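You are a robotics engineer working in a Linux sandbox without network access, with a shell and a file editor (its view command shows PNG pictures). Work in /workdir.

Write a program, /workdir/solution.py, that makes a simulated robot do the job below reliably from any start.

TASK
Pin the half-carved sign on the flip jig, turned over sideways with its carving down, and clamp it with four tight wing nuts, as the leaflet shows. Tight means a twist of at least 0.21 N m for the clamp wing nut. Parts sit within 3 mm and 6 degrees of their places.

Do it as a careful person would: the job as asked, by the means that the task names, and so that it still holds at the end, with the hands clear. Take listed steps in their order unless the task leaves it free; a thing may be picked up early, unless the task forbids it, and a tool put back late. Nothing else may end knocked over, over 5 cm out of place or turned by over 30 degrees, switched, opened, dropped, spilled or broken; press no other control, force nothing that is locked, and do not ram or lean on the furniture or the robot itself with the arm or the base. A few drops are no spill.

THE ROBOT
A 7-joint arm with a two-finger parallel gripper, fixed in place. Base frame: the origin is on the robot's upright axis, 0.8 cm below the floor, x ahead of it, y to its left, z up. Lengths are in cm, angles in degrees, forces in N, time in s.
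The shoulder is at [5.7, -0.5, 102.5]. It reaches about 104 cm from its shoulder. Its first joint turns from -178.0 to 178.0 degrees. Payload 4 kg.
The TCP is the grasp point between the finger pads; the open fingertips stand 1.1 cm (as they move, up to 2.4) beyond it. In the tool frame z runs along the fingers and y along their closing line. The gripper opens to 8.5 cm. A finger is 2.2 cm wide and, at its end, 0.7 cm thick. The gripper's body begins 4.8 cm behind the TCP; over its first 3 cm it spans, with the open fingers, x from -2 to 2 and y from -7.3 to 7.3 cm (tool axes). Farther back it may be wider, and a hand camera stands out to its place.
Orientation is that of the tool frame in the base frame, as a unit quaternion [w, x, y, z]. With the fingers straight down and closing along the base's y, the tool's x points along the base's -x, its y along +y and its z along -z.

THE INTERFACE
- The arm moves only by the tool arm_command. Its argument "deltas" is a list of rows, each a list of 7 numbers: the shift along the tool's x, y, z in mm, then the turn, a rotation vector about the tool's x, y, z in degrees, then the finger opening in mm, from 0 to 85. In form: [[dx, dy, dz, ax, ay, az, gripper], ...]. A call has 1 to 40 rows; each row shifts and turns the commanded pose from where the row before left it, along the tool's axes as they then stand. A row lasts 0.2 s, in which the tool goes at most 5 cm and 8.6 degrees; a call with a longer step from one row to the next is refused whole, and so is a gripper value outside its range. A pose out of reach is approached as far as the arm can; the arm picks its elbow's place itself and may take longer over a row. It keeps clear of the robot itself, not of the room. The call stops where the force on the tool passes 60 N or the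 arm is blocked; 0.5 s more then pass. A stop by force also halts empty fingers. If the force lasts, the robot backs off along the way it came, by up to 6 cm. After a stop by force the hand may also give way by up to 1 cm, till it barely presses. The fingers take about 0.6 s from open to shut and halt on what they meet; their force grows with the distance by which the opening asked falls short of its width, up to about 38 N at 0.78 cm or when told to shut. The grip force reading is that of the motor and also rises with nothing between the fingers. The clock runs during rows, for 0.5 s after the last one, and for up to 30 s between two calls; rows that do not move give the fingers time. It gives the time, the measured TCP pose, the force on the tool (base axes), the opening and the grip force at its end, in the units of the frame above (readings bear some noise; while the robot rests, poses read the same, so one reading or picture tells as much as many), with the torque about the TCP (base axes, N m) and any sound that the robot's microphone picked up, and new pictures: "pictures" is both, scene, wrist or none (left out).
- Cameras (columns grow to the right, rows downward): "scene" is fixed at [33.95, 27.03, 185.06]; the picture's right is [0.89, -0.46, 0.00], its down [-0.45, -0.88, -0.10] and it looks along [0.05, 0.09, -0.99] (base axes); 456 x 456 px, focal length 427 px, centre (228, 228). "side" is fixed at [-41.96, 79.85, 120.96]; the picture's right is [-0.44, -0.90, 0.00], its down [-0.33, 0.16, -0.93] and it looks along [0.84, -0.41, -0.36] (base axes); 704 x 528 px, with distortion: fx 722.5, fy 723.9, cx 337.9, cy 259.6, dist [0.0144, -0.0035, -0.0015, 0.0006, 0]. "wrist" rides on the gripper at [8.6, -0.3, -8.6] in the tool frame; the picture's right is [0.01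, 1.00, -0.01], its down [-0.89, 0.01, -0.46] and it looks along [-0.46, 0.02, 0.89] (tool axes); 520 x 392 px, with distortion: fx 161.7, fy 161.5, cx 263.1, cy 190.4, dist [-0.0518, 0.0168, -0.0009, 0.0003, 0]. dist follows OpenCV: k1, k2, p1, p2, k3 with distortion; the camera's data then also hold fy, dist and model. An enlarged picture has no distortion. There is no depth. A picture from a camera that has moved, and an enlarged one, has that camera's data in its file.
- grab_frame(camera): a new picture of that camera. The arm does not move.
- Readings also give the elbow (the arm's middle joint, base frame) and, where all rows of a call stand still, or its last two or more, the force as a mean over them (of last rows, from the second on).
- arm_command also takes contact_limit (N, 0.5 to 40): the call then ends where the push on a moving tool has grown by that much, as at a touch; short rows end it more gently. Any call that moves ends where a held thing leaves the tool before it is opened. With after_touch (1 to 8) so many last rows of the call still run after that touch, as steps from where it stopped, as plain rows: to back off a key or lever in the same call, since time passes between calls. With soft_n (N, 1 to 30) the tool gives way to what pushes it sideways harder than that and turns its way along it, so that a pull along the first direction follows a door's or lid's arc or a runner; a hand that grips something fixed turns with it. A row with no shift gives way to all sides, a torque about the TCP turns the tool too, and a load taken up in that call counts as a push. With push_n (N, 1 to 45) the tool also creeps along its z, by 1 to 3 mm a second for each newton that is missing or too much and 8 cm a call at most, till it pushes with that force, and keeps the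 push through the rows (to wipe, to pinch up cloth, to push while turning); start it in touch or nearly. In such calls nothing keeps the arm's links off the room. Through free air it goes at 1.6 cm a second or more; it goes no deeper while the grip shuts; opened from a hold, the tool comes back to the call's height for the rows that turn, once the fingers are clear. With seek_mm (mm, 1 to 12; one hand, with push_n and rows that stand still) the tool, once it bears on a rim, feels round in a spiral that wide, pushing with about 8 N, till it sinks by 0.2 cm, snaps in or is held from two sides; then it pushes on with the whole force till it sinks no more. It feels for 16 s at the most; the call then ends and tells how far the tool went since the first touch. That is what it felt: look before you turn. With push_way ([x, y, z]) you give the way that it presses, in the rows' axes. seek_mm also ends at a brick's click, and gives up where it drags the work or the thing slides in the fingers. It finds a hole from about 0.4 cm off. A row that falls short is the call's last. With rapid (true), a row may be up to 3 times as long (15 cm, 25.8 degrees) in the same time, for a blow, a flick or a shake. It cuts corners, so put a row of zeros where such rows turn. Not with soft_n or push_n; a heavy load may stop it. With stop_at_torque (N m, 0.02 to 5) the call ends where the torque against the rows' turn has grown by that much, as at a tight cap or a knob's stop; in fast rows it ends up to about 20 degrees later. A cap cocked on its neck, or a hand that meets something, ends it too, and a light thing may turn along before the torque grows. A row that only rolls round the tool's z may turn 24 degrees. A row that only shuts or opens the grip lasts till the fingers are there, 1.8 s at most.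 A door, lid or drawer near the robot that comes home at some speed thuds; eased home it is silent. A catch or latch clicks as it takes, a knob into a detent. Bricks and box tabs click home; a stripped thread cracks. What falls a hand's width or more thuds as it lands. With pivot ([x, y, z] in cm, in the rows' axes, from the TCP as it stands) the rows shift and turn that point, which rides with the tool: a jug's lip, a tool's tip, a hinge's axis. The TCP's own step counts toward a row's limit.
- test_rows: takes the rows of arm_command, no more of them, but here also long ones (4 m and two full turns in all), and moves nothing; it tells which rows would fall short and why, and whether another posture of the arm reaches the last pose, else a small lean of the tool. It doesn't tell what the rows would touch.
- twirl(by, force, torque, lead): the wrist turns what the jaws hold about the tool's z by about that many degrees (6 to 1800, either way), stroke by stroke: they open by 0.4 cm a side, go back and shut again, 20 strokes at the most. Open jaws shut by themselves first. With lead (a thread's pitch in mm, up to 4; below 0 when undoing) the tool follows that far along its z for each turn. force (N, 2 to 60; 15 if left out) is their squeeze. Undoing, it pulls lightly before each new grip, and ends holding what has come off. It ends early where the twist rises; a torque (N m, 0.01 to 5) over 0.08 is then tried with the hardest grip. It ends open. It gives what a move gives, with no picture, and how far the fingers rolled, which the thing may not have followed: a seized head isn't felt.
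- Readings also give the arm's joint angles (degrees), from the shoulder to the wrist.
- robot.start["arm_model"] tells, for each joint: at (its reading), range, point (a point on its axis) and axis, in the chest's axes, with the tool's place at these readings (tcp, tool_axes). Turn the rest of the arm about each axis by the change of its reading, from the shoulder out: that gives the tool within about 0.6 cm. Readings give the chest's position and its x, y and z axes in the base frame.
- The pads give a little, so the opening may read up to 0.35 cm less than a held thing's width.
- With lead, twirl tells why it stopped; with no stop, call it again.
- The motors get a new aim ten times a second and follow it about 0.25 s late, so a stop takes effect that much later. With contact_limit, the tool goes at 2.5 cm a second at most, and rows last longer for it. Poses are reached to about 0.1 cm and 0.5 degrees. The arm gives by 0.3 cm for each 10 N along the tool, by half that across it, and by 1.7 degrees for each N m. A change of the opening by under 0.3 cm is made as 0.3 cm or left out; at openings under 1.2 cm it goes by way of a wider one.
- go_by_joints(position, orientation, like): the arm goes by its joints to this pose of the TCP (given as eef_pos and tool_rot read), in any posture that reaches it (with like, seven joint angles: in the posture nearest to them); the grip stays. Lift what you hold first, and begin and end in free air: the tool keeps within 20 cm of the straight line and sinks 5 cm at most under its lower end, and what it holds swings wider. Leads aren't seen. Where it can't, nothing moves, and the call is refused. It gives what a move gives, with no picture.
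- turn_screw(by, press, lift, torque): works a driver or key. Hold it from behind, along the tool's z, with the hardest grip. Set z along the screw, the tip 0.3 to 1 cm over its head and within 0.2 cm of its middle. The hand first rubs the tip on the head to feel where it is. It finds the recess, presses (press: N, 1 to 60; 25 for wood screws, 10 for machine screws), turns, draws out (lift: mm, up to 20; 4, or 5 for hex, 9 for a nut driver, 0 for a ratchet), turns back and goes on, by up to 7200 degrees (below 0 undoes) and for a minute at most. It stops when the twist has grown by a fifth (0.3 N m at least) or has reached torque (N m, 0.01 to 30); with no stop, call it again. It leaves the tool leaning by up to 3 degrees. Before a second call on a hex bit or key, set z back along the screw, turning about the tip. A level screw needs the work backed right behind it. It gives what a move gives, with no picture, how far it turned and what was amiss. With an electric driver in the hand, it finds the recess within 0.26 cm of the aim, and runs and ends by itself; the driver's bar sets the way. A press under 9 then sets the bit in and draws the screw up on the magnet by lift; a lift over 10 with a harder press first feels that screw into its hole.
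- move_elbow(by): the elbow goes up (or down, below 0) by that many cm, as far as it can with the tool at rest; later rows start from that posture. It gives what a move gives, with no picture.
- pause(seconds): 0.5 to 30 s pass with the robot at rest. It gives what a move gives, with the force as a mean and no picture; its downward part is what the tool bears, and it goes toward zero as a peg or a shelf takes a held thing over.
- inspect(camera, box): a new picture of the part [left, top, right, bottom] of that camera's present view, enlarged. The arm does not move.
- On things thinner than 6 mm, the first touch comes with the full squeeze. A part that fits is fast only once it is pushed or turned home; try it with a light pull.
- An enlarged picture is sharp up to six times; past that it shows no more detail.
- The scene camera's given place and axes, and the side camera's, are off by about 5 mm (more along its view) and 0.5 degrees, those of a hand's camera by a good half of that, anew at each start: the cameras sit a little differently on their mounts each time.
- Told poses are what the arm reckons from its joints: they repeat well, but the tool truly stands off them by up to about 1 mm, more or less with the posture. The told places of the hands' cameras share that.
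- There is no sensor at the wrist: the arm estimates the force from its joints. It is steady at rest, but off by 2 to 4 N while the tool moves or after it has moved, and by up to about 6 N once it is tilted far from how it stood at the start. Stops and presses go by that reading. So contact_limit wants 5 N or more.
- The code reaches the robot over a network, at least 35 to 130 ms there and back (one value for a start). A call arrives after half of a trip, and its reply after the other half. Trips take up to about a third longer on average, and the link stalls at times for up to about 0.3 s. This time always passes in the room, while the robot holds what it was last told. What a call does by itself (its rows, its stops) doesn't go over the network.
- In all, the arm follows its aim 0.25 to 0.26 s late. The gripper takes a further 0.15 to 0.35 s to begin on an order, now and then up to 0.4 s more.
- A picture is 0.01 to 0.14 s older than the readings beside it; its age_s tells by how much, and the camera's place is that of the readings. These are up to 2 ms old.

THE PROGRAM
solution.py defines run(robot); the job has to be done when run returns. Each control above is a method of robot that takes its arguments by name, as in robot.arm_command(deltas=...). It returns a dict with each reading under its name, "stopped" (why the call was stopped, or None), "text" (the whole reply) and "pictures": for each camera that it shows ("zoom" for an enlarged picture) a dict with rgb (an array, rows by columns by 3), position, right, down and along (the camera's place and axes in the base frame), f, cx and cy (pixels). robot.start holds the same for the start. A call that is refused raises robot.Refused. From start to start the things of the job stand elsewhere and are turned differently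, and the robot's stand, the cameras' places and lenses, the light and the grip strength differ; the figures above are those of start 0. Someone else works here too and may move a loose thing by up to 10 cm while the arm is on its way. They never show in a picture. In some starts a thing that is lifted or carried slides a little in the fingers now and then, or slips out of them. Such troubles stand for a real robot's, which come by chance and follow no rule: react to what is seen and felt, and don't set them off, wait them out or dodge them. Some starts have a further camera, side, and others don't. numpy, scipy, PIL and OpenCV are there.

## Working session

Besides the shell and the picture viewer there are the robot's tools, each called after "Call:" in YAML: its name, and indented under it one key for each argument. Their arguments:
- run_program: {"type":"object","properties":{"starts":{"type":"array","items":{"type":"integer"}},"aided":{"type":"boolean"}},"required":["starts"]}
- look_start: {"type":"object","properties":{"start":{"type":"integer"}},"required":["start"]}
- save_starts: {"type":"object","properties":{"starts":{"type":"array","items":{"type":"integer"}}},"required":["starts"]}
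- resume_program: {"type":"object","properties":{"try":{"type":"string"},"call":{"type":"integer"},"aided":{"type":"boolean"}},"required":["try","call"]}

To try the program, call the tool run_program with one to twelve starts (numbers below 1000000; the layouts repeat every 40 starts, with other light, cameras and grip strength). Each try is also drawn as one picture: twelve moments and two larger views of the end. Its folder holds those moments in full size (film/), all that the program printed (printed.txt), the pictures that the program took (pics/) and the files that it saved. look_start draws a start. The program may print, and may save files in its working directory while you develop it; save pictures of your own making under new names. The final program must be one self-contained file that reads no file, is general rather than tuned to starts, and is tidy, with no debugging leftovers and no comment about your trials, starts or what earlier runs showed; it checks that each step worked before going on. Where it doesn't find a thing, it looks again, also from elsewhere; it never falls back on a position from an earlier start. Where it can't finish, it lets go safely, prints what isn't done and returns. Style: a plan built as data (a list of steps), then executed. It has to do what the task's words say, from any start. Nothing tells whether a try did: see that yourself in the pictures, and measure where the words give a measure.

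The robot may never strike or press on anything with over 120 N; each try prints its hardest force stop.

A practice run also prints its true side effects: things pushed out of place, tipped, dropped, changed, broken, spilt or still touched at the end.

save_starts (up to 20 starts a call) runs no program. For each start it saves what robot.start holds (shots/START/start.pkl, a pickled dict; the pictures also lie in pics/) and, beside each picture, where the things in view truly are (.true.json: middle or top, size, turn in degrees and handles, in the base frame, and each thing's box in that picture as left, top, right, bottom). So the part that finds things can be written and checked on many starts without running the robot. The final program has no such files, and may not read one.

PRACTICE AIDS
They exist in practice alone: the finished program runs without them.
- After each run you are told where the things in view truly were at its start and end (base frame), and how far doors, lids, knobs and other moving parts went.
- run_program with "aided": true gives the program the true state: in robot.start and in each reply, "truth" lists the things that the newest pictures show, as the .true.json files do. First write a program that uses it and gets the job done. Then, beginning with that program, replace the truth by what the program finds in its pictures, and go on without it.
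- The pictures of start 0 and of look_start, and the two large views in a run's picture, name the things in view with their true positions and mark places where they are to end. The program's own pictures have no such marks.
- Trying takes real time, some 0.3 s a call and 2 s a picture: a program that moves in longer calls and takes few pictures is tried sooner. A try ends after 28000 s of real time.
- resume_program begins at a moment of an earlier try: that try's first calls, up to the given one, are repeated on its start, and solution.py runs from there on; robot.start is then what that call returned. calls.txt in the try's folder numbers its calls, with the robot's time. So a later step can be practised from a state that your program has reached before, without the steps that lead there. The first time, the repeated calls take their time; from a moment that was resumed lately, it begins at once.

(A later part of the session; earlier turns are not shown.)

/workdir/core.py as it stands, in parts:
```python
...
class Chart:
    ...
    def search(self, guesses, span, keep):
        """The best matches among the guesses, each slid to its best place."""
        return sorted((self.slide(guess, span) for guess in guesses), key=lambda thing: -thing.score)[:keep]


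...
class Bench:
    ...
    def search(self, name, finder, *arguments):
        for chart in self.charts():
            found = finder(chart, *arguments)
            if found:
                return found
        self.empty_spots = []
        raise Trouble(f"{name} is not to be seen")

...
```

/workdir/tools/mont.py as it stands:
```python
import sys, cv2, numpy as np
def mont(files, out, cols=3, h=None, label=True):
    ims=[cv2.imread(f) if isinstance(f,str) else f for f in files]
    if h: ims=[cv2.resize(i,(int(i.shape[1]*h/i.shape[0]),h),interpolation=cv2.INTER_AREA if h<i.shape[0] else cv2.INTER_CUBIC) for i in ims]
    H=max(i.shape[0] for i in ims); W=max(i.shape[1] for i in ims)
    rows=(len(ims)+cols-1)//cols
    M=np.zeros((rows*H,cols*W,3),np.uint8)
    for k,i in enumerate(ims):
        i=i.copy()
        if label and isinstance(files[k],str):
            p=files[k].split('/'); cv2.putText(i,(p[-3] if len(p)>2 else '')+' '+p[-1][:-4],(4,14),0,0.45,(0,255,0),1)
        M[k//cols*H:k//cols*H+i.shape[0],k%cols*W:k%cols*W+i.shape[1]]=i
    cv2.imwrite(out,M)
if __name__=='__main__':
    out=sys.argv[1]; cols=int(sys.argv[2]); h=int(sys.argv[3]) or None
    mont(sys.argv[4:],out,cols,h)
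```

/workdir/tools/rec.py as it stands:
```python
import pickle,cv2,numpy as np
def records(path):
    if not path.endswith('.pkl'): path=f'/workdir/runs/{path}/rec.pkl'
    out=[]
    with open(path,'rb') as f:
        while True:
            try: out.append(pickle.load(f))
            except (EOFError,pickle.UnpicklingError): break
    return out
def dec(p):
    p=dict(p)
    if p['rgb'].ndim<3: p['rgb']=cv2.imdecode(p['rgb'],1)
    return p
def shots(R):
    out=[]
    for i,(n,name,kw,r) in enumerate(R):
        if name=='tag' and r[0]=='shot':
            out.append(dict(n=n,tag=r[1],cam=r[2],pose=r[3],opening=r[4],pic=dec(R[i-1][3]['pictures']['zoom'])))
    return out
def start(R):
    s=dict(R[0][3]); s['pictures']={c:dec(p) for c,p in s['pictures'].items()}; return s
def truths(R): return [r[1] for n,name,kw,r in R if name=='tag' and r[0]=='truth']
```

```bash
cd /workdir && cat src/70_sign.py src/75_clamps.py
```

```text
# ---------------------------------------------------------------- the sign

def sign_seat(jig):
    return jig.place(SIGN_HALF[2] * Z) @ turn(Y, 180)


def sign_grasps(scale):
    """Tool poses, in the sign's frame, that hold a corner by its faces where it will overhang the jig's riser."""
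    grasps = []
    for x, y, up, slant in product((1, -1), (1, -1), (1, -1), (45, 35, 55, 65, 25, 75)):
        inward = -toward(90 - slant) * (x, y, 0)
        edge = RISER_HALF_WIDTH * scale + 0.35 + PAD_HALF_WIDTH * abs(inward[1])
        tcp = np.array([x * edge, y * 5.2 * scale, 0]) - fingertip(1.2) * inward
        grasps.append((abs(slant - 47) / 15, frame(np.column_stack([np.cross(up * Z, inward), up * Z, inward]), tcp)))
    return grasps


def levered(bench, pose, pitch, tipped=0.0):
    """The tool pose and the opening with which a hand that points down by pitch pinches the sign, while the sign
    is tipped up over its far batten. Pose is the flat grasp of the lying sign; tipped by pitch, it is flat again."""
    thickness, ahead, askew = 2 * SIGN_HALF[2] * bench.scale, pose[:3, 2], np.radians(pitch - tipped)
    hinge, under = np.cross(Z, ahead), pose[:3, 3] - thickness / 2 * Z
    width = (thickness + fingertip(thickness) * np.sin(askew)) / np.cos(askew)
    far = max((corner - under) @ ahead for corner in bench.stand.corners if corner[2] > bench.stand.middle[2])
    pinch = turn(hinge, pitch - tipped, under) @ shift((width - thickness) / 2 * Z) @ pose
    return turn(hinge, tipped, under + far * ahead) @ pinch, width


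def backed(pose):
    return pose @ shift(-3.5 * Z)


def stoop_path(bench, pose):
    """Poses that lead from high up, with the fingers down, to above a more level pose.
    On that way a held sign clears the bench, and its weight doesn't twist it in the fingers."""
    arm = bench.arm
    top = frame((swing(pose[:3, 2], -Z) @ pose)[:3, :3], arm.shoulder + 54 * toward(heading(pose[:3, 3] - arm.shoulder)))
    path = [between(top, pose, share) for share in np.linspace(0, 1, 7)]
    return [arm.drawn_in(shift((bench.safe_height - 18.5 * way[2, 2] - way[2, 3]) * Z) @ way) for way in path]


def path_cost(arm, path):
    """How awkward a path is at its worst; None if the arm can't follow it."""
    postures = []
    for posture in map(arm.posture, path):
        if posture is None or postures and np.abs(posture[0] - postures[-1][0]).max() > 70:
            return None
        postures.append(posture)
    return max(cost for _, cost in postures)


def straighten_up(bench):
    arm = bench.arm
    if arm.pose[2, 2] > -0.85:
        top, *path = stoop_path(bench, arm.aim)
        arm.step(top, 2.5, 6, path[::-1])


def stoop_to(bench, pose):
    top, *path = stoop_path(bench, pose)
    straighten_up(bench)
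    bench.arm.travel(top, top[2, 3] - 8)
    bench.arm.move(pose, 2.5, 6, path)


def stance_at_stand(bench, pose):
    """The cost and the least pitch of the hand with which the sign can be taken or laid down in this flat grasp."""
    for pitch in (6, 12, 18, 26, 34):
        pinch, width = levered(bench, pose, pitch)
        if effort(bench, pinch, width + 1, 0.25, 0.3, bench.sign) is None:
            continue
        flat = levered(bench, pose, pitch, pitch)[0]
        costs = [path_cost(bench.arm, [pinch, end, *stoop_path(bench, end)[::-1]]) for end in (backed(pinch), flat)]
        sagging = turn(np.cross(pose[:3, 2], Z), 5, pinch[:3, 3]) @ pinch
        if None not in costs and all(bench.clearance(hand_at(way, width + 1), bench.sign, 0.3) > need
                                     for way, need in ((backed(pinch), 0.25), (sagging, 0), (backed(sagging), 0))):
            return max(costs) + (pitch / 15) ** 2, pitch
    return np.inf, None


def stance_at_jig(bench, pose):
    """The cost and the least height over its seat at which the sign can be let go from this grasp."""
    cost = path_cost(bench.arm, [pose, backed(pose), *stoop_path(bench, pose)[::-1]])
    for lift in np.linspace(0.1, (PIN_LENGTH - PIN_DEPTH) * bench.scale - 0.45, 7) if cost is not None else ():
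        if all(bench.clearance(hand_at(shift(lift * Z) @ way, 2.2), bench.sign, 0.3) > 0.17 for way in (pose, backed(pose))):
            return cost + lift ** 2 + 10 * max(0, lift - 1.6), lift
    return np.inf, None


def plan_sign(bench):
    """How to take the sign from its battens: the grasp and, if it isn't to go to the jig in that grasp,
    the pose in which to lay it back on the battens so that a better one can follow."""
    sign, grasps = bench.sign, sign_grasps(bench.scale)

    def lying(angle):
        return frame((turn(Z, angle) @ sign.pose)[:3, :3], [*bench.stand.origin[:2], sign.origin[2]]) if angle else sign.pose

    @lru_cache(maxsize=None)
    def at_stand(k, angle):
        return stance_at_stand(bench, lying(angle) @ grasps[k][1])[0]

    @lru_cache(maxsize=None)
    def to_jig(angle):
        return cheapest(at_jig, lambda k: (at_stand(k, angle), k))

    at_jig = [(cost + stance_at_jig(bench, sign_seat(bench.jig) @ grasp)[0], k) for k, (cost, grasp) in enumerate(grasps)]
    if min(at_jig)[0] == np.inf:
        raise Trouble("there is no room to bring the sign to the jig")

    def price(option):
        k, angle = option
        if not angle or at_stand(k, angle) == np.inf:
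            return None if angle else (0, option)
        then = np.mean([min(to_jig((angle + off) % 360)[0], 30) for off in (-15, 0, 15)])
        return at_stand(k, angle) + then - min(at_jig)[0], option

    options = [(to_jig(0)[0], (to_jig(0)[1], 0))]
    options += [(7 + cost + at_stand(k, 0) + min(at_jig)[0], (k, angle))
                for (k, (cost, _)), angle in product(enumerate(grasps), range(15, 360, 15))]
    _, best = cheapest(options, price)
    if best is None:
        raise Trouble("there is no room to take hold of the sign")
    return grasps[best[0]][1], lying(best[1]) if best[1] else None


def sign_views(bench, points, margin=1.5):
    return [bench.arm.look(camera, points, margin) for camera in (bench.arm.scene, bench.arm.wrist)]


def measure_sign(bench, views):
    sign = bench.sign
    guesses = [sign.at(turn(Z, yaw, sign.origin) @ sign.pose) for yaw in (0, -6, 6)]
    sign = best_of(fit_around(guess, views, slack(0.5, 0.3, 0.1, 3), 2) for guess in guesses)
    if is_missing(sign, views, SURE[SIGN] - 0.1, SIGN.drawn):
        raise Trouble("the sign is not where it was seen")
    bench.sign = sign


def find_stand(bench, views):
    """The stand under the sign, of which only the rim shows, and that in shadow."""
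    foot, height = [*bench.sign.origin[:2], bench.level], bench.sign.corners[:, 2].min() - bench.level
    shapes = [stand_shape(height, *sizes) for sizes in product((1, 0.95, 1.05), repeat=2)]
    turned = [Thing(shapes[0], standing(foot, yaw)) for yaw in range(0, 180, 3)]
    offsets = box(np.linspace(-4, 4, 25), np.linspace(-4, 4, 25), [0])
    totals = sum(Chart(view.without_shadows(), foot + Z, 16, 0.15, 1.4).matches(turned, offsets) for view in views)
    totals = totals - norm(offsets, axis=1) ** 2 / 2
    yaw, offset = np.unravel_index(totals.argmax(), totals.shape)
    return best_of(fit(Thing(shape, shift(offsets[offset]) @ turned[yaw].pose), views, slack(1, 0, 0, 5), 0.4)
                   for shape in shapes)


def measure_stand(bench):
    """Look under the sign from three sides, and at it from above."""
    arm, sign = bench.arm, bench.sign
    arm.grip(8.5)
    views = [view_from(bench, sign.origin - 3 * Z, [heading(arm.shoulder - sign.origin) + side], 13, 14)
             for side in (70, 0, -70)] + [arm.look(arm.scene, sign.corners, 6)]
    for view in views:
        view.screens[1:] = [bench.jig]
    measure_sign(bench, views)
    for view in views:
        view.screens.append(bench.sign)
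    bench.stand = find_stand(bench, views)
    CHECK(bench.sign, bench.stand); checkpoint(bench, 'stand')


def approach_sign(bench):
    """Bring the hand before the corner by which the sign is to be taken; give that plan."""
    measure_stand(bench)
    sign = bench.sign
    grasp, turned = plan_sign(bench)
    pitch = stance_at_stand(bench, sign.pose @ grasp)[1]
    pinch, width = levered(bench, sign.pose @ grasp, pitch)
    bench.arm.grip(width + 1)
    stoop_to(bench, shift(5 * Z) @ backed(pinch))
    measure_sign(bench, sign_views(bench, sign.corners, 3))
    DEBUG('plan', pitch, turned is None, bench.sign.origin - sign.origin); CHECK(bench.sign)
    if norm(bench.sign.corners - sign.corners, axis=1).max() > 0.9:
        raise Trouble("the sign has been moved")
    return bench.sign.pose @ grasp, pitch, turned


def take_sign(bench):
    """Lift the sign off its battens; give the pose in which it has to be laid back there, if any."""
    arm = bench.arm
    pose, pitch, turned = approach_sign(bench)
    pinch = levered(bench, pose, pitch)[0]
    for goal in (backed(pinch), pinch):
        if not arm.reach(goal):
            arm.step(backed(arm.aim))
            raise Trouble("the hand met something on its way to the sign")
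    arm.grip(0)
    DEBUG('pinch', arm.opening, levered(bench, pose, pitch)[1])
    bench.held, bench.sign = bench.sign.at(inv(pose) @ bench.sign.pose), None
    path = [levered(bench, pose, pitch, share * pitch)[0] for share in (0.33, 0.66, 1)]
    arm.move(shift(3 * Z) @ path[-1], 0.5, via=path)
    check_grip(bench, SIGN)
    return turned


def look_at_sign(bench):
    """Measure how the sign lies in the fingers, and where the jig stands, with both cameras."""
    arm, jig = bench.arm, bench.jig.at(bench.jig.pose)
    check_grip(bench, SIGN)
    sign = bench.held.at(arm.pose @ bench.held.pose)
    over_jig = norm((sign.origin - jig.origin)[:2]) < 8
    views = sign_views(bench, np.vstack([sign.corners, jig.corners]) if over_jig else sign.corners)
    views[1].camera = own = Camera("wrist", arm.wrist.lens, slack(0.15, 0.15, 0.3, 0.3))
    own.fix = arm.wrist.fix
    room, pads = slack(0.5, 0.2, 1, 3), apply(arm.pose, 1.4 * Z)
    found = fit(sign, views, room, 0.35)
    if not plain(found):
        found = best_of([found] + [fit_around(sign.at(turn(Z, angle, pads) @ sign.pose), views, room, 0.8)
                                   for angle in range(-24, 25, 4)])
    if over_jig:
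        jig_views = [copy(view) for view in views]
        for view in jig_views:
            view.screens = [*view.screens, found]
        jig = fit_around(jig, jig_views[:1], slack(0.3, 0, 0, 1), 0.6)
        adjust([(found, view) for view in views] + [(jig, view) for view in jig_views],
               {found: room, jig: slack(0.3, 0, 0, 1), own: own.doubt}, 0.2)
        DEBUG('jig', [rate(jig, [v]) for v in jig_views], jig.origin - bench.jig.origin)
        if is_missing(jig, jig_views, SURE[JIG] - 0.1):
            raise Trouble("the jig is not where it was")
        bench.move_jig(jig)
    else:
        adjust([(found, view) for view in views], {found: room, own: own.doubt}, 0.2)
    DEBUG('sign', [rate(found, [v]) for v in views], 'moved', (found.origin - sign.origin) @ arm.pose[:3, :3], turn_vector(sign.pose, found.pose), 'cam', own.fix[:3, 3] - arm.wrist.fix[:3, 3], turn_vector(arm.wrist.fix, own.fix))
    if is_missing(found, views, SURE[SIGN] - 0.1):
        raise Trouble("the sign doesn't lie in the fingers as it should")
    bench.held = found.at(inv(arm.pose) @ found.pose)


def release_sign(bench, opening):
    arm = bench.arm
    arm.grip(opening)
    bench.held = None
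    arm.step(backed(arm.aim), stride=0.6)
    straighten_up(bench)


def rest_sign(bench, place):
    """Lay the sign back on its battens, in about this pose."""
    arm = bench.arm

    def price(angle):
        lying = place @ turn(Z, angle)
        pose = lying @ inv(bench.held.pose)
        pose = swing(pose[:3, 1], Z * np.sign(pose[2, 1]), pose[:3, 3]) @ pose
        pose[2, 3] = lying[2, 3]
        cost, pitch = stance_at_stand(bench, pose)
        return cost, (lying, pose, pitch)

    _, best = cheapest([(abs(angle) / 2, angle) for angle in range(-180, 180, 5)], price)
    if best is None:
        raise Trouble("there is no room to lay the sign down")
    lying, pose, pitch = best
    path = [levered(bench, pose, pitch, share * pitch)[0] for share in (1, 0.66, 0.33)]
    stoop_to(bench, shift(2 * Z) @ path[0])
    check_grip(bench, SIGN)
    pinch, width = levered(bench, pose, pitch)
    arm.step(pinch, 0.4, via=path)
    DEBUG('down', arm.opening, width, arm.force)
    bench.sign = bench.held.at(lying)
    release_sign(bench, width + 1)


def thread_sign(bench):
    """Lower the held sign onto the pins and let go of it."""
    arm, pin_tops = bench.arm, (PIN_LENGTH - PIN_DEPTH) * bench.scale
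    stoop_to(bench, shift((pin_tops + 1.5) * Z) @ sign_seat(bench.jig) @ inv(bench.held.pose))
    for seek in (0, 2, 3):
        for height in (0.8, 0.3, 0.25):
            look_at_sign(bench)
            pose = sign_seat(bench.jig) @ inv(bench.held.pose)
            arm.settle(shift((pin_tops + height) * Z) @ pose, bench.held.to_base([(*hole, 0) for hole in HOLES]))
        lift = stance_at_jig(bench, pose)[1] or pin_tops - 0.7
        if seek:
            arm.press(6, seek=seek)
        DEBUG('lift', lift, seek)
        if arm.reach(shift((pose[2, 3] + lift - arm.aim[2, 3]) * Z) @ arm.aim, 0.12):
            bench.fitted[SIGN] = bench.held.at(sign_seat(bench.jig))
            return release_sign(bench, 2.2)
        arm.step(shift((pose[2, 3] + pin_tops + 1.5 - arm.aim[2, 3]) * Z) @ arm.aim, 0.4)
    raise Trouble("the sign doesn't go onto the pins")


def fit_sign(bench):
    """Turn the sign over, put it on the pins and press it down."""
    for _ in range(4):
        if SIGN in bench.fitted:
            return check_sign(bench)
        turned = take_sign(bench)
        look_at_sign(bench)
        CHECK(bench.held.at(bench.arm.pose @ bench.held.pose))
        if turned is None:
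            thread_sign(bench)
        else:
            rest_sign(bench, turned)
    raise Trouble("the sign could not be got into a good grip")


def check_sign(bench):
    """See that the sign is on the pins with its arrow the right way, and feel that it lies on the jig."""
    sign = bench.fitted[SIGN]
    view = view_from(bench, sign.origin + 8 * Z, [heading(bench.arm.pose[:3, 0])], 9, but=sign)
    seen = fit_around(sign, [view], slack(0.5, 1, 1, 2), 1.5)
    DEBUG('on jig', seen.score, rate(seen, [view], SIGN.drawn), seen.origin - sign.origin)
    if rate(seen, [view], SIGN.drawn) < 0.5 or norm((seen.origin - sign.origin)[:2]) > 1.2:
        raise Trouble("the sign doesn't lie on the pins as it should")
    proud = press_home(bench, bench.jig.to_base(2 * SIGN_HALF[2] * Z), PIN_LENGTH - PIN_DEPTH)
    DEBUG('proud', proud)
    if abs(proud) > 0.3:
        raise Trouble("the sign doesn't lie flat on the jig")


# ---------------------------------------------------------------- clamps

def clamp_yaw(stud):
    """The turn against the jig that points a clamp's long toe at the sign."""
    return 180 if stud[1] > 0 else 0


def clamp_seat(jig, stud):
    """Where a clamp belongs, with a hair of play to the sign."""
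    return jig.place((*stud, 0)) @ turn(Z, clamp_yaw(stud)) @ shift(-0.06 * Y)


def clamp_is_true(bench, stud, across, angle):
    """Measure a clamp against the jig; tell whether it is within so many cm and degrees of its seat."""
    clamp, side = bench.fitted[CLAMP, stud], heading(bench.arm.pose[:3, 0])
    for sides in ([side], [side - 90, side + 90]):
        view = view_from(bench, clamp.middle, sides, clamp.radius + 1, but=clamp)
        jig = look_at_jig(bench, clamp.origin, [clamp])
        seen = fit_around(clamp, [view], slack(0.4, 0.02, 0.5, 5), 1.2)
        if seen.score > SURE[CLAMP] - 0.1:
            bench.fitted[CLAMP, stud] = seen
            off = inv(clamp_seat(jig, stud)) @ seen.pose
            DEBUG('clamp', seen.score, off[:3, 3], turn_vector(np.eye(4), off))
            return norm(off[:2, 3]) < across and abs(heading(off[:3, 0])) < angle
    if (NUT, stud) not in bench.fitted:
        del bench.fitted[CLAMP, stud]
    raise Trouble("a clamp doesn't lie flat over its stud")


def set_clamp(bench, stud):
    """Bring the held clamp, which is over its stud, to its seat and let go of it."""
    seat = clamp_seat(bench.jig, stud)
    pose = bench.arm.leaned(seat @ inv(bench.held.pose), seat[:3, 3])
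    lift = 0.1 + seat[2, 3] - bench.held.at(pose @ bench.held.pose).corners[:, 2].min()
    bench.arm.settle(shift(lift * Z) @ pose, [bench.held.origin])
    bench.fitted[CLAMP, stud] = bench.held.at(seat)
    let_go(bench)


def thread_clamp(bench, stud):
    """Fetch a clamp and lower it over a stud, a little back from the sign."""
    arm, mouth = bench.arm, np.array([*stud, STUD_HEIGHT]) + 0.45 * np.sign(stud[1]) * Y
    go(bench, arm.drawn_in(shift((STUD_HEIGHT + 2) * Z) @ fetch(bench, CLAMP, [clamp_seat(bench.jig, stud)])))
    for seek in (0, 2, 3):
        pose = line_up(bench, mouth, clamp_yaw(stud))
        if seek:
            arm.press(8, seek=seek)
        floor = pose[2, 3] - STUD_HEIGHT * bench.scale
        arm.reach(shift((floor + 0.3 - arm.aim[2, 3]) * Z) @ arm.aim, 0.2)
        if arm.pose[2, 3] < floor + 0.7:
            return
        DEBUG('clamp stuck', seek, arm.pose[2, 3] - floor)
        arm.move(shift(2 * Z) @ pose, 0.6)
    raise Trouble("a clamp doesn't go over its stud")


def fit_clamp(bench, stud):
    """Put a clamp over a stud, with its long toe on the sign."""
    if (CLAMP, stud) not in bench.fitted:
        thread_clamp(bench, stud)
        set_clamp(bench, stud)
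    for _ in range(3):
        if clamp_is_true(bench, stud, 0.16, 3):
            return
        clamp = bench.fitted.pop((CLAMP, stud))
        bench.loose.append(clamp)
        grasp(bench, clamp)
        set_clamp(bench, stud)
    raise Trouble("a clamp doesn't stay in its place")
```

```bash
cd /workdir && cat src/80_nuts.py src/90_plan.py
```

```text
# ---------------------------------------------------------------- wing nuts

TIGHT = 0.42  # N m over the twist of the running nut; twice what is asked, as the reading is rough
CLEAR_OF_WINGS = 4.2  # the opening at which the fingers can turn round a nut
WING_PLAY = 20  # degrees by which the wings lag behind the fingers that turn them


def roll(angle, rows, sink=0.0):
    """Rows that roll the tool clockwise, as seen from behind, while it sinks along its axis."""
    return [[0, 0, sink / rows, 0, 0, angle / rows]] * rows


def is_on_thread(arm):
    """Pull lightly at the nut that the hand bears on; tell whether it holds."""
    start = arm.pose[2, 3]
    for _ in range(8):
        arm.command([[0, 0, -0.15, 0, 0, 0]] + roll(0, 2))
        if arm.force[2] < -5 or arm.pose[2, 3] > start + 0.2:
            break
    DEBUG('freedom', _, arm.pose[2, 3] - start, arm.force[2])
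    holding = arm.force[2] < -5 or arm.pose[2, 3] < start + 0.2
    arm.command([[0, 0, 0.2 * holding, 0, 0, 0]])
    return holding


def start_nut(bench, stud):
    """Set a nut on a stud and give it its first turn."""
    arm, mouth = bench.arm, (*stud, STUD_HEIGHT)
    seats = [bench.jig.place(mouth) @ turn(Z, yaw) for yaw in range(0, 360, 15)]
    go(bench, shift(2 * Z) @ fetch(bench, NUT, seats, wound=110))
    for _ in range(3):
        pose = line_up(bench, mouth)
        arm.press(5)
        arm.command(arm.steering(pose, 5) + roll(240, 20), push_n=5, pivot=bench.held.origin.tolist(), stop_at_torque=0.5)
        DEBUG('started', arm.pose[:3, 3] - pose[:3, 3])
        if is_on_thread(arm):
            break
        arm.step(shift(2 * Z) @ arm.aim, 0.3)
        go(bench, shift(2 * Z) @ pose)
    else:
        raise Trouble("a nut doesn't take its thread")
    check_grip(bench, NUT)
    nut = arm.pose @ bench.held.pose
    bench.fitted[NUT, stud] = bench.held.at(standing([*bench.jig.to_base(mouth)[:2], nut[2, 3]], heading(nut[:3, 0])))
    arm.grip(CLEAR_OF_WINGS)
    bench.held = None


def fork(arm, nut, over, wound=75):
    """The tool pose that has a nut's wings between the pads and the fingertips so many cm over its foot,
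    with the arm's last joint wound to about this angle."""
    tips = nut.to_base(over * Z)
    poses = [arm.leaned(hand_down(tips + fingertip(1.4) * Z, heading(nut.pose[:3, 0]) - WING_PLAY + half), tips + 0.3 * Z)
             for half in (0, 180)]
    return min(poses, key=lambda pose: abs(arm.posture(pose)[0][6] - wound) if arm.posture(pose) else np.inf)


def over_clamp(bench, nut):
    return nut.origin[2] - bench.jig.to_base(CLAMP_HEIGHT * Z)[2]


def follow_nut(bench, nut):
    """Note how far the hand has turned a nut on."""
    turned = (heading(nut.pose[:3, 0]) - heading(bench.arm.pose[:3, 0]) - WING_PLAY - 5) % 180 + 5
    nut.pose = shift(-min(PITCH * nut.scale * turned / 360, over_clamp(bench, nut)) * Z) @ nut.pose @ turn(Z, -turned)


def tighten(bench, nut, running_twist):
    """Grip a nut hard and turn it on in small steps; tell whether it got tight.
    The longer it resists, the harder the hand bears on it, so that the jig doesn't turn along."""
    arm = bench.arm
    pose = arm.leaned(hand_down(fork(arm, nut, 0.55)[:3, 3], heading(arm.pose[:3, 0]) + 14), nut.to_base(0.85 * Z))
    arm.step(pose)
    arm.settle(pose, [fingertip(1.4) * Z])
    arm.grip(0)
    if arm.opening < GRIP_WIDTHS[NUT][0] * nut.scale:
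        raise Trouble("the fingers don't find a nut on its stud")
    twists, push, tight = [0.0], 10, False
    while not tight and len(twists) < (12 if np.mean(twists[-3:]) > 0.15 else 6) and arm.miss(pose) < 0.7:
        arm.command(arm.steering(pose, push) + roll(3, 1) + roll(0, 2), push_n=push)
        twists.append(arm.torque[2] - running_twist)
        tight = np.mean(twists[-2:]) > TIGHT or len(twists) > 7 and np.mean(twists[-6:]) > 0.7 * TIGHT
        push = min(push + 4 * int(twists[-1] > 0.2), 26)
    DEBUG('twists', twists, push, arm.opening, arm.pose[:3, 3] - pose[:3, 3])
    nut.pose = standing(nut.origin, heading(arm.pose[:3, 0]) + WING_PLAY)
    if push > 14:
        arm.command(arm.steering(pose, 10) + roll(0, 2), push_n=10)
    arm.command(roll(-6, 1) + arm.steering(pose, 2), push_n=2)
    return tight


def wind_nut(bench, stud):
    """Run a nut down in half turns, with its wings loosely between the fingers, and tighten it."""
    arm, nut, running = bench.arm, bench.fitted[NUT, stud], [0.1]
    if arm.miss(fork(arm, nut, 0.6)) > 2:
        arm.grip(CLEAR_OF_WINGS)
        go(bench, fork(arm, nut, 0.6))
    for stroke in range(30):
        pose = fork(arm, nut, 0.6)
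        back = (heading(pose[:3, 0]) - heading(arm.pose[:3, 0]) + 45) % 360 - 45
        arm.command([[0] * 6 + [CLEAR_OF_WINGS]] + roll(-back, int(abs(back) / 13) + 1))
        arm.step(pose)
        stopped = arm.command([[0] * 6 + [1.5 * nut.scale]] + roll(180, 15, PITCH * nut.scale / 2), stop_at_torque=0.3)
        follow_nut(bench, nut)
        if not stopped and arm.miss(pose) < 0.5 and arm.torque[2] < np.median(running) + 0.3 and len(running) < 17:
            running.append(arm.torque[2])
        elif tighten(bench, nut, np.median(running)):
            DEBUG('tight', stroke, over_clamp(bench, nut))
            return let_go(bench)
    raise Trouble("a nut doesn't get tight")


def look_at_nut(bench, stud):
    """Measure the nut on a stud from two sides."""
    nut, seat = bench.fitted[NUT, stud], bench.jig.to_base((*stud, CLAMP_HEIGHT))
    side = heading(bench.arm.pose[:3, 0])
    views = [view_from(bench, nut.middle, sides, nut.radius + 1, 3, nut) for sides in ([side], [side - 90, side + 90])]
    guesses = [nut.at(standing(seat + up * Z, yaw)) for up in (0, 0.25, 0.5, 0.75) for yaw in range(0, 180, 20)]
    rough = best_of(fit(guess, views, slack(0.1, 0.3, 0, 10), 0.25) for guess in guesses)
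    seen = bench.fitted[NUT, stud] = fit_around(rough, views, slack(0.3, 0.3, 0, 10), 0.4)
    DEBUG('nut', seen.score, seen.origin - seat); CHECK(seen)
    if seen.score < SURE[NUT] - 0.1:
        del bench.fitted[NUT, stud]
        raise Trouble("there is no nut on a stud")


def free_clamp(bench, stud):
    """Undo a nut by a part of a turn and set the clamp under it right."""
    arm, nut = bench.arm, bench.fitted[NUT, stud]
    arm.grip(CLEAR_OF_WINGS)
    go(bench, fork(arm, nut, 0.55, wound=-60))
    arm.grip(0)
    arm.command(arm.steering(arm.pose, 8) + roll(-20, 6) + roll(-100, 10), push_n=8)
    arm.press(2, arm.pose)
    let_go(bench)
    del bench.fitted[NUT, stud]
    try:
        fit_clamp(bench, stud)
    finally:
        bench.fitted[NUT, stud] = nut


def fit_nut(bench, stud):
    """Screw a wing nut down tight on a clamp."""
    if (NUT, stud) in bench.fitted:
        look_at_nut(bench, stud)
    else:
        start_nut(bench, stud)
    wind_nut(bench, stud)
    if abs(over_clamp(bench, bench.fitted[NUT, stud])) > 0.25:
        look_at_nut(bench, stud)
    if over_clamp(bench, bench.fitted[NUT, stud]) > 0.3:
        raise Trouble("a nut has jammed short of its clamp")
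    if not clamp_is_true(bench, stud, 0.27, 5):
        free_clamp(bench, stud)
        raise Trouble("a clamp had shifted under its nut")
# ---------------------------------------------------------------- the plan

Step = namedtuple("Step", "name action arguments")

PLAN = ([Step("find the things", survey, ()), Step("make room to work", make_room, ())]
        + [Step(f"put in pin {k}", fit_pin, (hole,)) for k, hole in enumerate(HOLES, 1)]
        + [Step("turn the sign over onto the pins", fit_sign, ())]
        + [Step(f"put on clamp {k}", fit_clamp, (stud,)) for k, stud in enumerate(STUDS, 1)]
        + [Step(f"screw down nut {k}", fit_nut, (stud,)) for k, stud in enumerate(STUDS, 1)])

ATTEMPTS = 7


def free_hand(bench):
    """Lift the hand clear of the work and put down what it holds."""
    arm = bench.arm
    if bench.held and arm.opening < 0.25:
        bench.held = None
    if not bench.held:
        arm.grip(min(arm.opening + 1, 8.5))
    arm.step(arm.raised(arm.pose, arm.pose[2, 3] + 3), 0.5)
    if bench.held and bench.held.shape is SIGN:
        rest_sign(bench, shift((bench.stand.corners[:, 2].max() - bench.level + SIGN_HALF[2] * bench.scale) * Z)
                  @ bench.stand.pose)
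    elif bench.held:
        lay_down(bench)
    straighten_up(bench)
    arm.rise(bench.safe_height + 4)


def carry_out(bench, step):
    """Try a step; after trouble, free the hand, look over the bench and try again. Tell whether it was done."""
    for attempt in range(ATTEMPTS):
        try:
            if attempt:
                free_hand(bench)
            if attempt and step.action is not survey:
                survey_again(bench)
            step.action(bench, *step.arguments)
            checkpoint(bench, step.name)
            return True
        except Exception as trouble:
            print(f"{step.name}: {trouble}")
            DEBUG('TROUBLE', str(trouble) if isinstance(trouble, Trouble) else 'CRASH ' + __import__('traceback').format_exc()); checkpoint(bench, 'trouble')
    return False


def run(robot):
    robot = Spy(robot)
    bench = Bench(Arm(robot))
    left = list(PLAN)
    RESUME(bench, left)
    while left and carry_out(bench, left[0]):
        del left[0]
    try:
        free_hand(bench)
    except Exception as trouble:
        print(f"clearing the hand: {trouble}")
    report(bench, PIN, SIGN, CLAMP, NUT, camera='wrist')
    print("Not done: " + ", ".join(step.name for step in left) if left else "The sign is pinned and clamped.")
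```

```bash
cd /workdir && ls runs | tail -30 && ls runs/032_start84 && cat runs/032_start84/printed.txt && grep "# TRUE" runs/032_start84/log.txt && cat tools/moves.py && cat tools/g.sh
```

```text
030_start47
030_start5
030_start50
030_start52
030_start6
030_start8
031_start80
031_start81
031_start82
031_start83
031_start84
031_start85
031_start86
031_start87
031_start88
031_start89
031_start90
031_start91
032_start122
032_start84
032_start89
032_start91
032_start92
032_start93
032_start94
032_start95
032_start96
032_start97
032_start98
032_start99
calls.txt
film
film.png
log.txt
pics
printed.txt
rec.pkl
solution.py
put on clamp 3: a part is no longer where it was measured
The sign is pinned and clamped.
[711] # TRUE sign [0.05 0.08 0.56] -180 180 
[711] # TRUE pin [ 0.01 -6.52  0.56] 49 0 
[711] # TRUE pin [-0.03  6.65  0.56] 105 1 
[711] # TRUE clamp [ 3.8  10.08  0.94] 0 0 
[711] # TRUE clamp [-3.85 10.09  0.94] -1 0 
[711] # TRUE clamp [ 3.83 -9.96  0.94] -180 0 
[711] # TRUE clamp [ -3.8  -10.08   0.94] 179 0 
[711] # TRUE nut [ 3.83 -9.96  2.61] -161 0 
[711] # TRUE nut [-3.85 10.09  2.61] 21 0 
[711] # TRUE nut [ -3.75 -10.     2.61] 21 0 
[711] # TRUE nut [ 3.8  10.08  2.61] -172 0 
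"""list every change of a thing's true place (other than by being held)"""
import sys; sys.path[:0]=['/workdir/tools']
from rec import records
import numpy as np
for name in sys.argv[1:]:
    name=name.replace('runs/',''); last={}; out=[]
    for r in records(name):
        if isinstance(r[3],dict):
            for t in r[3].get('truth') or ():
                if t['name'] in('flip jig','clamp board','batten board','leaflet'):
                    p=np.array([*t['centre'][:2],t['yaw']/10])
                    if t['name'] in last and np.abs(p-last[t['name']][0]).max()>.35: out.append(f"{t['name'].split()[0]} {last[t['name']][1]}-{r[0]} {((p-last[t['name']][0])*(1,1,10)).round(1)}")
                    last[t['name']]=p,r[0]
    print(name,out)
p=$1; shift; for d in "$@"; do echo -n "${d#runs/}: "; grep -E "# ($p)" $d/log.txt | sed 's/  */ /g; s/# //; s/\[ /[/g; s/ \]/]/g; s/0\.\([0-9]\)/.\1/g' | cut -c1-140 | tr '\n' ';'; echo; done
```

```bash
cd /workdir && cat > tools/final.py <<'EOF'
import sys,re,glob,numpy as np
for d in sys.argv[1:]:
    L=[l for l in open(d+'/log.txt') if '# TRUE' in l]
    out={}
    for l in L:
        m=re.search(r'TRUE (\w+) \[(.*?)\] (-?\d+) (\S+)(.*)',l)
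        out.setdefault(m[1],[]).append((np.array(m[2].split(),float),int(m[3]),float(m[4]),m[5]))
    s=d.split('/')[-1]
    for k,v in out.items():
        if k=='clamp':
            s+=' | clamps '+' '.join(f"({abs(p[0])-3.8:+.2f},{abs(p[1])-10:+.2f},{(a+90)%180-90:+d})" for p,a,t,_ in v)
        if k=='nut': s+=' | nut z '+' '.join(f"{p[2]:.2f}" for p,a,t,_ in v)
        if k=='pin': s+=' | pin z '+' '.join(f"{p[2]:.2f}" for p,a,t,_ in v)
        if k=='sign': s+=' | sign '+' '.join(f"{p} {a} {t}" for p,a,t,_ in v)
    print(s)
EOF
python3 tools/final.py runs/031* runs/032*
```

```text
031_start80 | sign [0.   0.   0.53] -180 180.0 | pin z 0.53 0.53 | clamps (-0.05,+0.17,+0) (+0.02,+0.10,-1) (+0.06,+0.06,+0) (+0.00,+0.14,-1) | nut z 2.56 2.56 2.56 2.56
031_start81 | sign [-0.01  0.14  0.47] -180 180.0 | pin z 0.47 0.47 | clamps (+0.00,+0.06,+0) (+0.07,+0.00,-1) (-0.08,+0.08,-1) (-0.02,-0.12,+0) | nut z 2.48 2.48 2.48 2.48
031_start82 | sign [-0.   -0.    0.54] 180 180.0 | pin z 0.54 0.54 | clamps (-0.04,+0.09,+1) (+0.04,+0.08,+0) (+0.04,+0.02,+0) (-0.02,+0.15,+1) | nut z 2.51 2.51 2.51 2.51
031_start83 | sign [0.   0.   0.48] -180 180.0 | pin z 0.48 0.48 | clamps (+0.07,+0.01,+0) (-0.09,+0.12,+0) (-0.08,-0.02,-1) (+0.00,+0.08,-1) | nut z 2.43 2.43 2.43 2.43
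031_start84 | sign [-0.08  0.05  0.55] -180 180.0 | pin z 0.55 0.55
031_start85 | sign [-0.07  0.06  0.55] 180 180.0 | pin z 0.55 0.55 | clamps (+0.05,+0.06,+0) (-0.08,+0.05,+0) (-0.05,-0.03,+1) (+0.02,+0.03,+2) | nut z 2.52 2.52 2.52 2.52
031_start86 | sign [-0.07  0.08  0.44] -180 180.0 | pin z 0.54 0.44 | clamps (+0.02,+0.11,+0) (-0.05,+0.04,+0) (-0.02,+0.06,-1) (-0.09,-0.02,+1) | nut z 2.50 2.50 2.50 2.50
031_start87 | sign [0.   0.   0.63] 179 180.0 | pin z 0.63 0.63 | clamps (+0.04,+0.42,-1) (-0.04,-0.01,+0) (-0.03,+0.14,+1) (+0.12,+0.20,-3) | nut z 2.54 2.54 2.54 2.54
031_start88 | sign [0.   0.   0.58] 180 180.0 | pin z 0.58 0.58 | clamps (+0.05,+0.09,+0) (+0.05,+0.09,+0) (-0.02,+0.16,+0) (-0.03,+0.02,+0) | nut z 2.54 2.54 2.54 2.54
031_start89 | sign [-0.    0.    0.58] -180 180.0 | pin z 0.58 0.58 | clamps (-0.05,+0.06,+0) (+0.03,+0.12,+0) (+0.02,-0.04,+0)
031_start90 | sign [0.08 0.06 0.49] -180 180.0 | pin z 0.49 0.49 | clamps (+0.01,+0.05,+0) (+0.01,+0.05,+0) (-0.03,+0.05,+0) (+0.04,+0.11,+0) | nut z 2.54 2.54 2.54 2.54
031_start91 | pin z 0.56 0.56
032_start122 | sign [0.   0.   0.55] 180 180.0 | pin z 0.55 0.55 | clamps (-0.02,+0.03,+0) (+0.04,+0.04,+1) (-0.04,+0.11,+0) (-0.01,+0.17,+0) | nut z 2.52 2.52 2.52 2.52
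032_start84 | sign [0.05 0.08 0.56] -180 180.0 | pin z 0.56 0.56 | clamps (+0.00,+0.08,+0) (+0.05,+0.09,-1) (+0.03,-0.04,+0) (+0.00,+0.08,-1) | nut z 2.61 2.61 2.61 2.61
032_start89 | sign [-0.    0.    0.59] -179 180.0 | pin z 0.59 0.59 | clamps (-0.03,+0.02,+0) (+0.05,+0.09,+0) (+0.05,+0.07,+0) (-0.03,+0.15,+0) | nut z 2.55 2.55 2.55 2.55
032_start91 | sign [0.06 0.07 0.58] 180 180.0 | pin z 0.58 0.58 | clamps (-0.04,-0.04,+1) (-0.07,+0.16,+0) (+0.09,+0.10,+0) (-0.01,-0.05,+0) | nut z 2.60 2.60 2.60 2.60
032_start92 | sign [-0.    0.    0.56] -180 180.0 | pin z 0.56 0.56 | clamps (+0.07,+0.16,+1) (+0.05,+0.03,+0) (+0.05,+0.02,+0) (-0.02,+0.08,+2) | nut z 2.51 2.51 2.51 2.51
032_start93 | sign [0.07 0.07 0.5 ] 180 180.0 | pin z 0.50 0.50 | clamps (-0.11,+0.07,+1) (-0.04,+0.03,+0) (+0.03,+0.08,+0) (+0.10,+0.03,+1) | nut z 2.49 2.49 2.49 2.49
032_start94 | sign [ 0.   -0.    0.59] 180 180.0 | pin z 0.59 0.59 | clamps (-0.01,+0.04,+0) (-0.02,+0.12,+0) (+0.05,+0.05,+0) (-0.01,+0.04,+0) | nut z 2.58 2.58 2.58 2.58
032_start95 | sign [ 0.   -0.    0.59] 180 180.0 | pin z 0.59 0.59 | clamps (+0.03,+0.18,+0) (+0.07,-0.04,+0) (-0.05,+0.04,+0) (+0.01,+0.13,+0) | nut z 2.61 2.61 2.61 2.61
032_start96 | sign [0.   0.   0.55] -180 180.0 | pin z 0.55 0.55 | clamps (-0.04,+0.00,+0) (-0.03,+0.01,+0) (+0.07,+0.04,+0) (-0.01,+0.10,+0) | nut z 2.48 2.48 2.48 2.48
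032_start97 | sign [0.   0.   0.53] 180 180.0 | pin z 0.53 0.53 | clamps (-0.08,+0.01,+0) (+0.10,+0.03,+0) (+0.16,+0.04,+0) (-0.14,+0.06,+0) | nut z 2.52 2.52 2.52 2.52
032_start98 | sign [-0.    0.    0.62] 180 180.0 | pin z 0.62 0.62 | clamps (+0.05,+0.05,+0) (-0.08,+0.06,+0) (-0.08,+0.06,+1) (+0.13,-0.02,+0) | nut z 2.57 2.57 2.57 2.57
032_start99 | sign [0.   0.   0.52] 180 180.0 | pin z 0.52 0.52 | clamps (-0.02,-0.02,+0) (+0.07,-0.02,+0) (+0.00,+0.05,+0) (-0.02,-0.02,+0) | nut z 2.55 2.55 2.55 2.55
```

View /workdir/start0/pics/000_side.png

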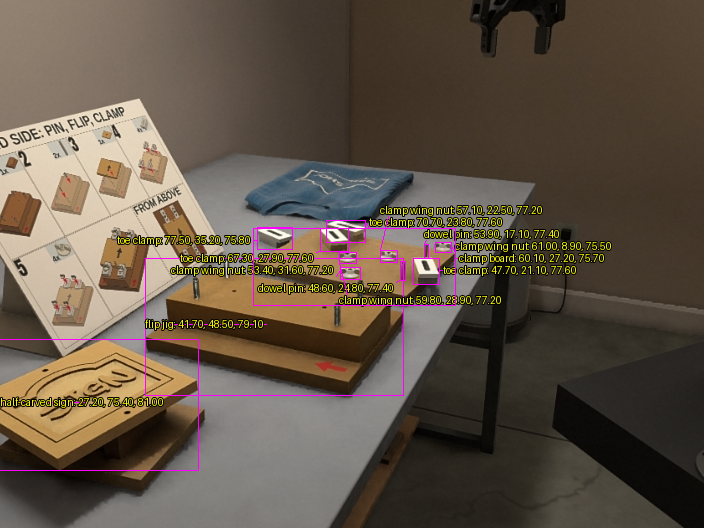

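```bash
cd /workdir && grep -E "# (clamp|twists|tight|STATE (put|screw)|TROUBLE|whole|started|freedom)" runs/031_start87/log.txt | cut -c1-230 | tail -70; cat runs/031_start87/printed.txt; cat tools/calls.sh; cat tools/lab.py; cat tools/ed.py
```

```text
[72] # whole 0.77 0.77 [-0.   -0.   -0.05]
[92] # STATE put in pin 1
[111] # whole 0.83 0.83 [-0.   -0.   -0.02]
[132] # STATE put in pin 2
[207] # whole 0.82 0.75 [-0.02 -0.02 -0.01]
[222] # whole 0.78 0.74 [-0.02 -0.01 -0.04]
[222] # clamp 0.93 [ 0.03 -0.03  0.02] [-0.12  0.06  0.18]
[222] # STATE put on clamp 1
[241] # whole 0.77 0.74 [-0.01 -0.01 -0.04]
[252] # whole 0.73 0.72 [-0.01 -0.01  0.02]
[252] # clamp 0.9 [-0.02 -0.1  -0.04] [0.06 0.01 0.02]
[252] # STATE put on clamp 2
[271] # whole 0.74 0.71 [-0.   -0.   -0.01]
[281] # whole 0.69 0.64 [-0.   -0.   -0.03]
[281] # clamp 0.96 [0.07 0.01 0.01] [-0.27 -0.03  0.72]
[281] # STATE put on clamp 3
[318] # whole 0.71 0.64 [ 0.01  0.01 -0.01]
[331] # whole 0.67 0.6 [ 0.    0.   -0.03]
[331] # clamp 0.95 [ 0.06 -0.01 -0.01] [ 0.08 -0.05  0.22]
[331] # STATE put on clamp 4
[350] # whole 0.81 0.31 [-0.03  0.04 -0.08]
[360] # started [ 0.06 -0.18  0.01]
[366] # freedom 5 0.0 -6.81
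[410] # twists [ 0.   -0.06  0.19 -0.19  0.17 -0.07] 10 1.11 [ 0.05 -0.01  0.03]
[431] # twists [ 0.   -0.    0.72  0.66] 18 1.2 [ 0.08  0.   -0.02]
[433] # tight 14 0.0
[438] # whole 0.72 0.66 [-0.01 -0.   -0.03]
[438] # clamp 0.91 [-0.05 -0.14 -0.02] [ 0.03 -0.07 -2.33]
[438] # STATE screw down nut 1
[479] # whole 0.65 0.55 [-0.   -0.01 -0.01]
[483] # started [-0.06  0.02  0.04]
[487] # freedom 3 -0.01 -5.95
[536] # twists [0.   0.42 0.55] 18 1.11 [-0.01 -0.04 -0.04]
[538] # tight 13 0.0
[543] # whole 0.77 0.81 [-0.01 -0.01 -0.04]
[543] # clamp 0.9 [ 0.01 -0.26 -0.01] [ 0.09 -0.22 -0.39]
[543] # STATE screw down nut 2
[582] # whole 0.75 0.54 [0.01 0.   0.02]
[589] # started [ 0.01 -0.04 -0.04]
[595] # freedom 5 0.01 -6.13
[648] # twists [ 0.   -0.2  -0.01  0.1   0.08  0.11] 10 1.11 [ 0.02 -0.   -0.  ]
[663] # twists [0.   0.39 0.42 0.77] 22 1.11 [ 0.01 -0.    0.01]
[665] # tight 14 0.0
[670] # whole 0.76 0.75 [ 0.   -0.   -0.06]
[670] # clamp 0.88 [0.05 0.07 0.03] [-0.03  0.06  0.21]
[670] # STATE screw down nut 3
[709] # whole 0.77 0.13 [-0.02  0.01 -0.01]
[713] # started [-0.03 -0.03 -0.08]
[717] # freedom 3 0.0 -5.68
[754] # twists [ 0.    0.05 -0.09  0.04 -0.07 -0.04] 10 1.08 [ 0.01  0.01 -0.05]
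[780] # twists [0.   0.11 0.48 0.64] 18 1.17 [ 0.03 -0.02 -0.03]
[782] # tight 14 0.0
[787] # whole 0.8 0.21 [-0.01  0.    0.01]
[787] # clamp 0.92 [ 0.01  0.01 -0.05] [ 0.06 -0.42  1.11]
[787] # STATE screw down nut 4
The sign is pinned and clamped.
awk -v a=$2 -v b=$3 '{n=substr($1,2)+0; if(n>=a&&n<=b)print}' runs/$1/log.txt | sed "s/  */ /g; s/ q \[[^]]*\]//; s/t=\([0-9]*\)[0-9./]*/t\1/; s/ \. / /; s/[,']//g; s/{stops so far[^}]*}//; s/contact_limit: /cl/; s/ push_way: \[[^]]*\]//; s/stopped in row/!/" | cut -c1-${4:-150}
import sys,os,time; sys.path[:0]=['/workdir','/workdir/tools']
import glob
exec(''.join(open(f).read() for f in sorted(glob.glob('/workdir/src/*.py'))))
from rec import records,dec,shots,start as rstart,truths
from mont import mont
np.set_printoptions(precision=3, suppress=True, linewidth=200)
class Fake:
    def __init__(s,st): s.start=st
    def inspect(s,camera,box): return {'pictures':{'zoom':s.start['pictures'][camera]}}
class Lab:
    def __init__(s,name):
        s.R=records(name); s.S=shots(s.R); s.arm=Arm(Fake(rstart(s.R))); T=truths(s.R); s.T=T[0] if T else None
        for sh in s.S:
            sh['view']=View(getattr(s.arm,sh['cam']),sh['pic'],[Thing((hand_shape if sh['cam']=='scene' else fingers_shape)(round(sh['opening'],1)),sh['pose'])]); sh['view'].rgb=sh['pic']['rgb']
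    def g(s,n): return [t for t in s.T if t['name']==n]
    def views(s,tag,cam=None): return [sh['view'] for sh in s.S if sh['tag']==tag and cam in (None,sh['cam'])]
    @property
    def scale(s): return s.g('flip jig')[0]['size'][1]/28
    def jig(s):
        J=s.g('flip jig')[0]; return Thing(JIG,standing([*J['centre'][:2],J['foot_top_z'][0]+JIG_HEIGHT*s.scale],J['yaw']),s.scale)
def draw(view,things,k=2,col=(0,255,0),crop=None):
    im=cv2.resize(view.rgb[:,:,::-1],None,fx=k,fy=k,interpolation=cv2.INTER_CUBIC)
    for t in things:
        ch=view.visible(t)
        for p in view.project(t.edges(ch)[0]): cv2.circle(im,tuple(np.round(((p+.5)*k-.5)*16).astype(int)),14,col,-1,cv2.LINE_AA,4)
    if crop:
        c=((view.project(things[0].middle)+.5)*k).astype(int); im=cv2.getRectSubPix(im,(crop,crop),tuple(map(float,c)))
    return im
def desc(t): return f"o={t.origin} yaw={heading(t.pose[:3,0]):.1f} tilt={t.tilt:.1f} s={t.scale:.3f} sc={t.score:.2f}"
def fixd(c): return f"{c.fix[:3,3]} {Rotation.from_matrix(c.fix[:3,:3]).as_rotvec(degrees=True)}"
def calib(L):
    j=L.jig(); V=L.views('jigw'); w=L.arm.wrist
    P=L.views('pads')[0]; sh=[s for s in L.S if s['tag']=='pads'][0]; P.screens=[]
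    pads=Thing(pads_shape(6.025),sh['pose']); res=[]
    for a,b in product((-.4,0,.4),repeat=2):
        w.fix=shift((a,b,0)); adjust([(pads,P)],{w:w.doubt},.25); res.append((rate(pads,[P]),w.fix))
    w.fix=max(res,key=lambda r:r[0])[1]
    for k in range(3): adjust([(j,v) for v in V]+[(pads,P)],{j:slack(1,1,0.1,2,.0001),w:w.doubt},.4 if k<2 else .2)
    W=L.views('jig'); js=best_of([fit(j.at(shift((a,b,0))@j.pose),W,slack(1,1,1,2),.6) for a,b in product((-1,0,1),repeat=2)])
    L.arm.scene.fix=inv(W[0].told)@j.pose@inv(js.pose)@W[0].told
    L.J=j; return j
def guess(L,t):
    sh={'toe clamp':CLAMP,'clamp wing nut':NUT,'dowel pin':PIN}[t['name']]
    th=Thing(sh,standing(np.zeros(3),t['yaw']),L.scale); th.pose=shift(t['centre']-th.middle)@th.pose; return th
_d=open('/workdir/exp/devbase.py').read(); exec(_d[_d.index('NAMES='):])
class Replay:
    """moves are replayed in order; inspects take the nearest recorded box before the next move"""
    class Refused(Exception): pass
    def __init__(s,name):
        s.R=[r for r in records(name)]; s.T=(truths(s.R) or [None])[0]; s.R=[r for r in s.R if r[1] not in('tag','grab_frame')]; s.start=rstart(s.R); s.i=1; s.n=0
    def inspect(s,camera,box):
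        j=s.i; c=[]
        while j<len(s.R) and s.R[j][1] in('inspect','test_rows'):
            if s.R[j][2].get('camera')==camera: c.append(s.R[j])
            j+=1
        r=min(c,key=lambda r:np.abs(np.array(r[2]['box'])-box).sum()); s.n=r[0]
        return {'pictures':{'zoom':dec(r[3]['pictures']['zoom'])}}
    def __getattr__(s,name):
        def call(**kw):
            while s.R[s.i][1]!=name: s.i+=1
            r=s.R[s.i]; s.i+=1; s.n=r[0]
            if isinstance(r[3],str): raise s.Refused(r[3])
            return r[3]
        return call
_vi=View.__init__
def _vinit(s,c,p,*a): _vi(s,c,p,*a); s.rgb=p['rgb']
View.__init__=_vinit
def DEBUG(*a): print('#',*a)
def CHECK(*a): pass
def checkpoint(*a): pass
def truebench(st):
    import pickle
    from truth import truth
    T=truth(st); T2=truth(st+40 if st<40 else st-40); g=lambda n:[t for t in T if t['name']==n] or [t for t in T2 if t['name']==n]
    b=Bench(Arm(Fake(pickle.load(open(f'/workdir/shots/{st}/start.pkl','rb')))))
    J=g('flip jig')[0]; s=b.scale=J['size'][1]/28; b.level=J['foot_top_z'][0]
    b.jig=Thing(JIG,standing([*J['centre'][:2],b.level+JIG_HEIGHT*s],J['yaw']),s)
    def mk(sh,t,sc=s,dy=0):
        th=Thing(sh,standing(np.zeros(3),t['yaw']+dy),sc); th.pose=shift(t['centre']-th.middle)@th.pose; return th
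    b.board=mk(BOARD,g('clamp board')[0]) if g('clamp board') else None; b.sign=mk(SIGN,g('half-carved sign')[0])
    b.stand=mk(stand_shape(5.7),g('batten board')[0],1) if g('batten board') else Thing(stand_shape(5.7), standing([*b.sign.origin[:2], b.level], heading(b.sign.origin) - 120))
    if g('leaflet'): b.leaflet=mk(LEAFLET,g('leaflet')[0],1)
    b.loose=[mk(CLAMP,t,s,180) for t in g('toe clamp')]+[mk(NUT,t) for t in g('clamp wing nut')]
    return b
class Run:
    """a recorded run: bench at a checkpoint, views by call number, truths"""
    def __init__(s,name,n=10**6):
        s.R=records(name); s.a=Arm(Fake(rstart(s.R))); s.b=Bench(s.a); s.state(n)
    def state(s,n):
        st=[r[3][1] for r in s.R if r[1]=='tag' and r[3][0]=='state']; ns=[r[0] for r in s.R if r[1]=='tag' and r[3][0]=='state']
        restore(s.b,([x for x,k in zip(st,ns) if k<=n] or st[:1])[-1]); return s.b
    def view(s,n,screens=()):
        s.a.read([r[3] for r in s.R if r[0]<=n and isinstance(r[3],dict) and 'eef_pos' in r[3]][-1])
        r=[r for r in s.R if r[0]==n and r[1]=='inspect'][0]; c=r[2]['camera']
        return View(getattr(s.a,c),dec(r[3]['pictures']['zoom']),[s.a.body(c=='wrist'),*screens])
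    def true(s,name,n=10**6):
        for r in s.R[::-1]:
            if r[0]<=n and isinstance(r[3],dict):
                c=[t for t in r[3].get('truth') or () if t['name']==name]
                if c: return c
def sub(p,*pairs):
    p='/workdir/'+p; s=open(p).read()
    for a,b in zip(pairs[::2],pairs[1::2]):
        assert s.count(a)==1,(s.count(a),a); s=s.replace(a,b)
    open(p,'w').write(s)
def between(p,a,b,new):
    p='/workdir/'+p; s=open(p).read(); assert s.count(a)==1,(s.count(a),a); i=s.index(a); j=s.index(b,i+len(a)) if b else len(s)
    open(p,'w').write(s[:i]+new+s[j:])
```

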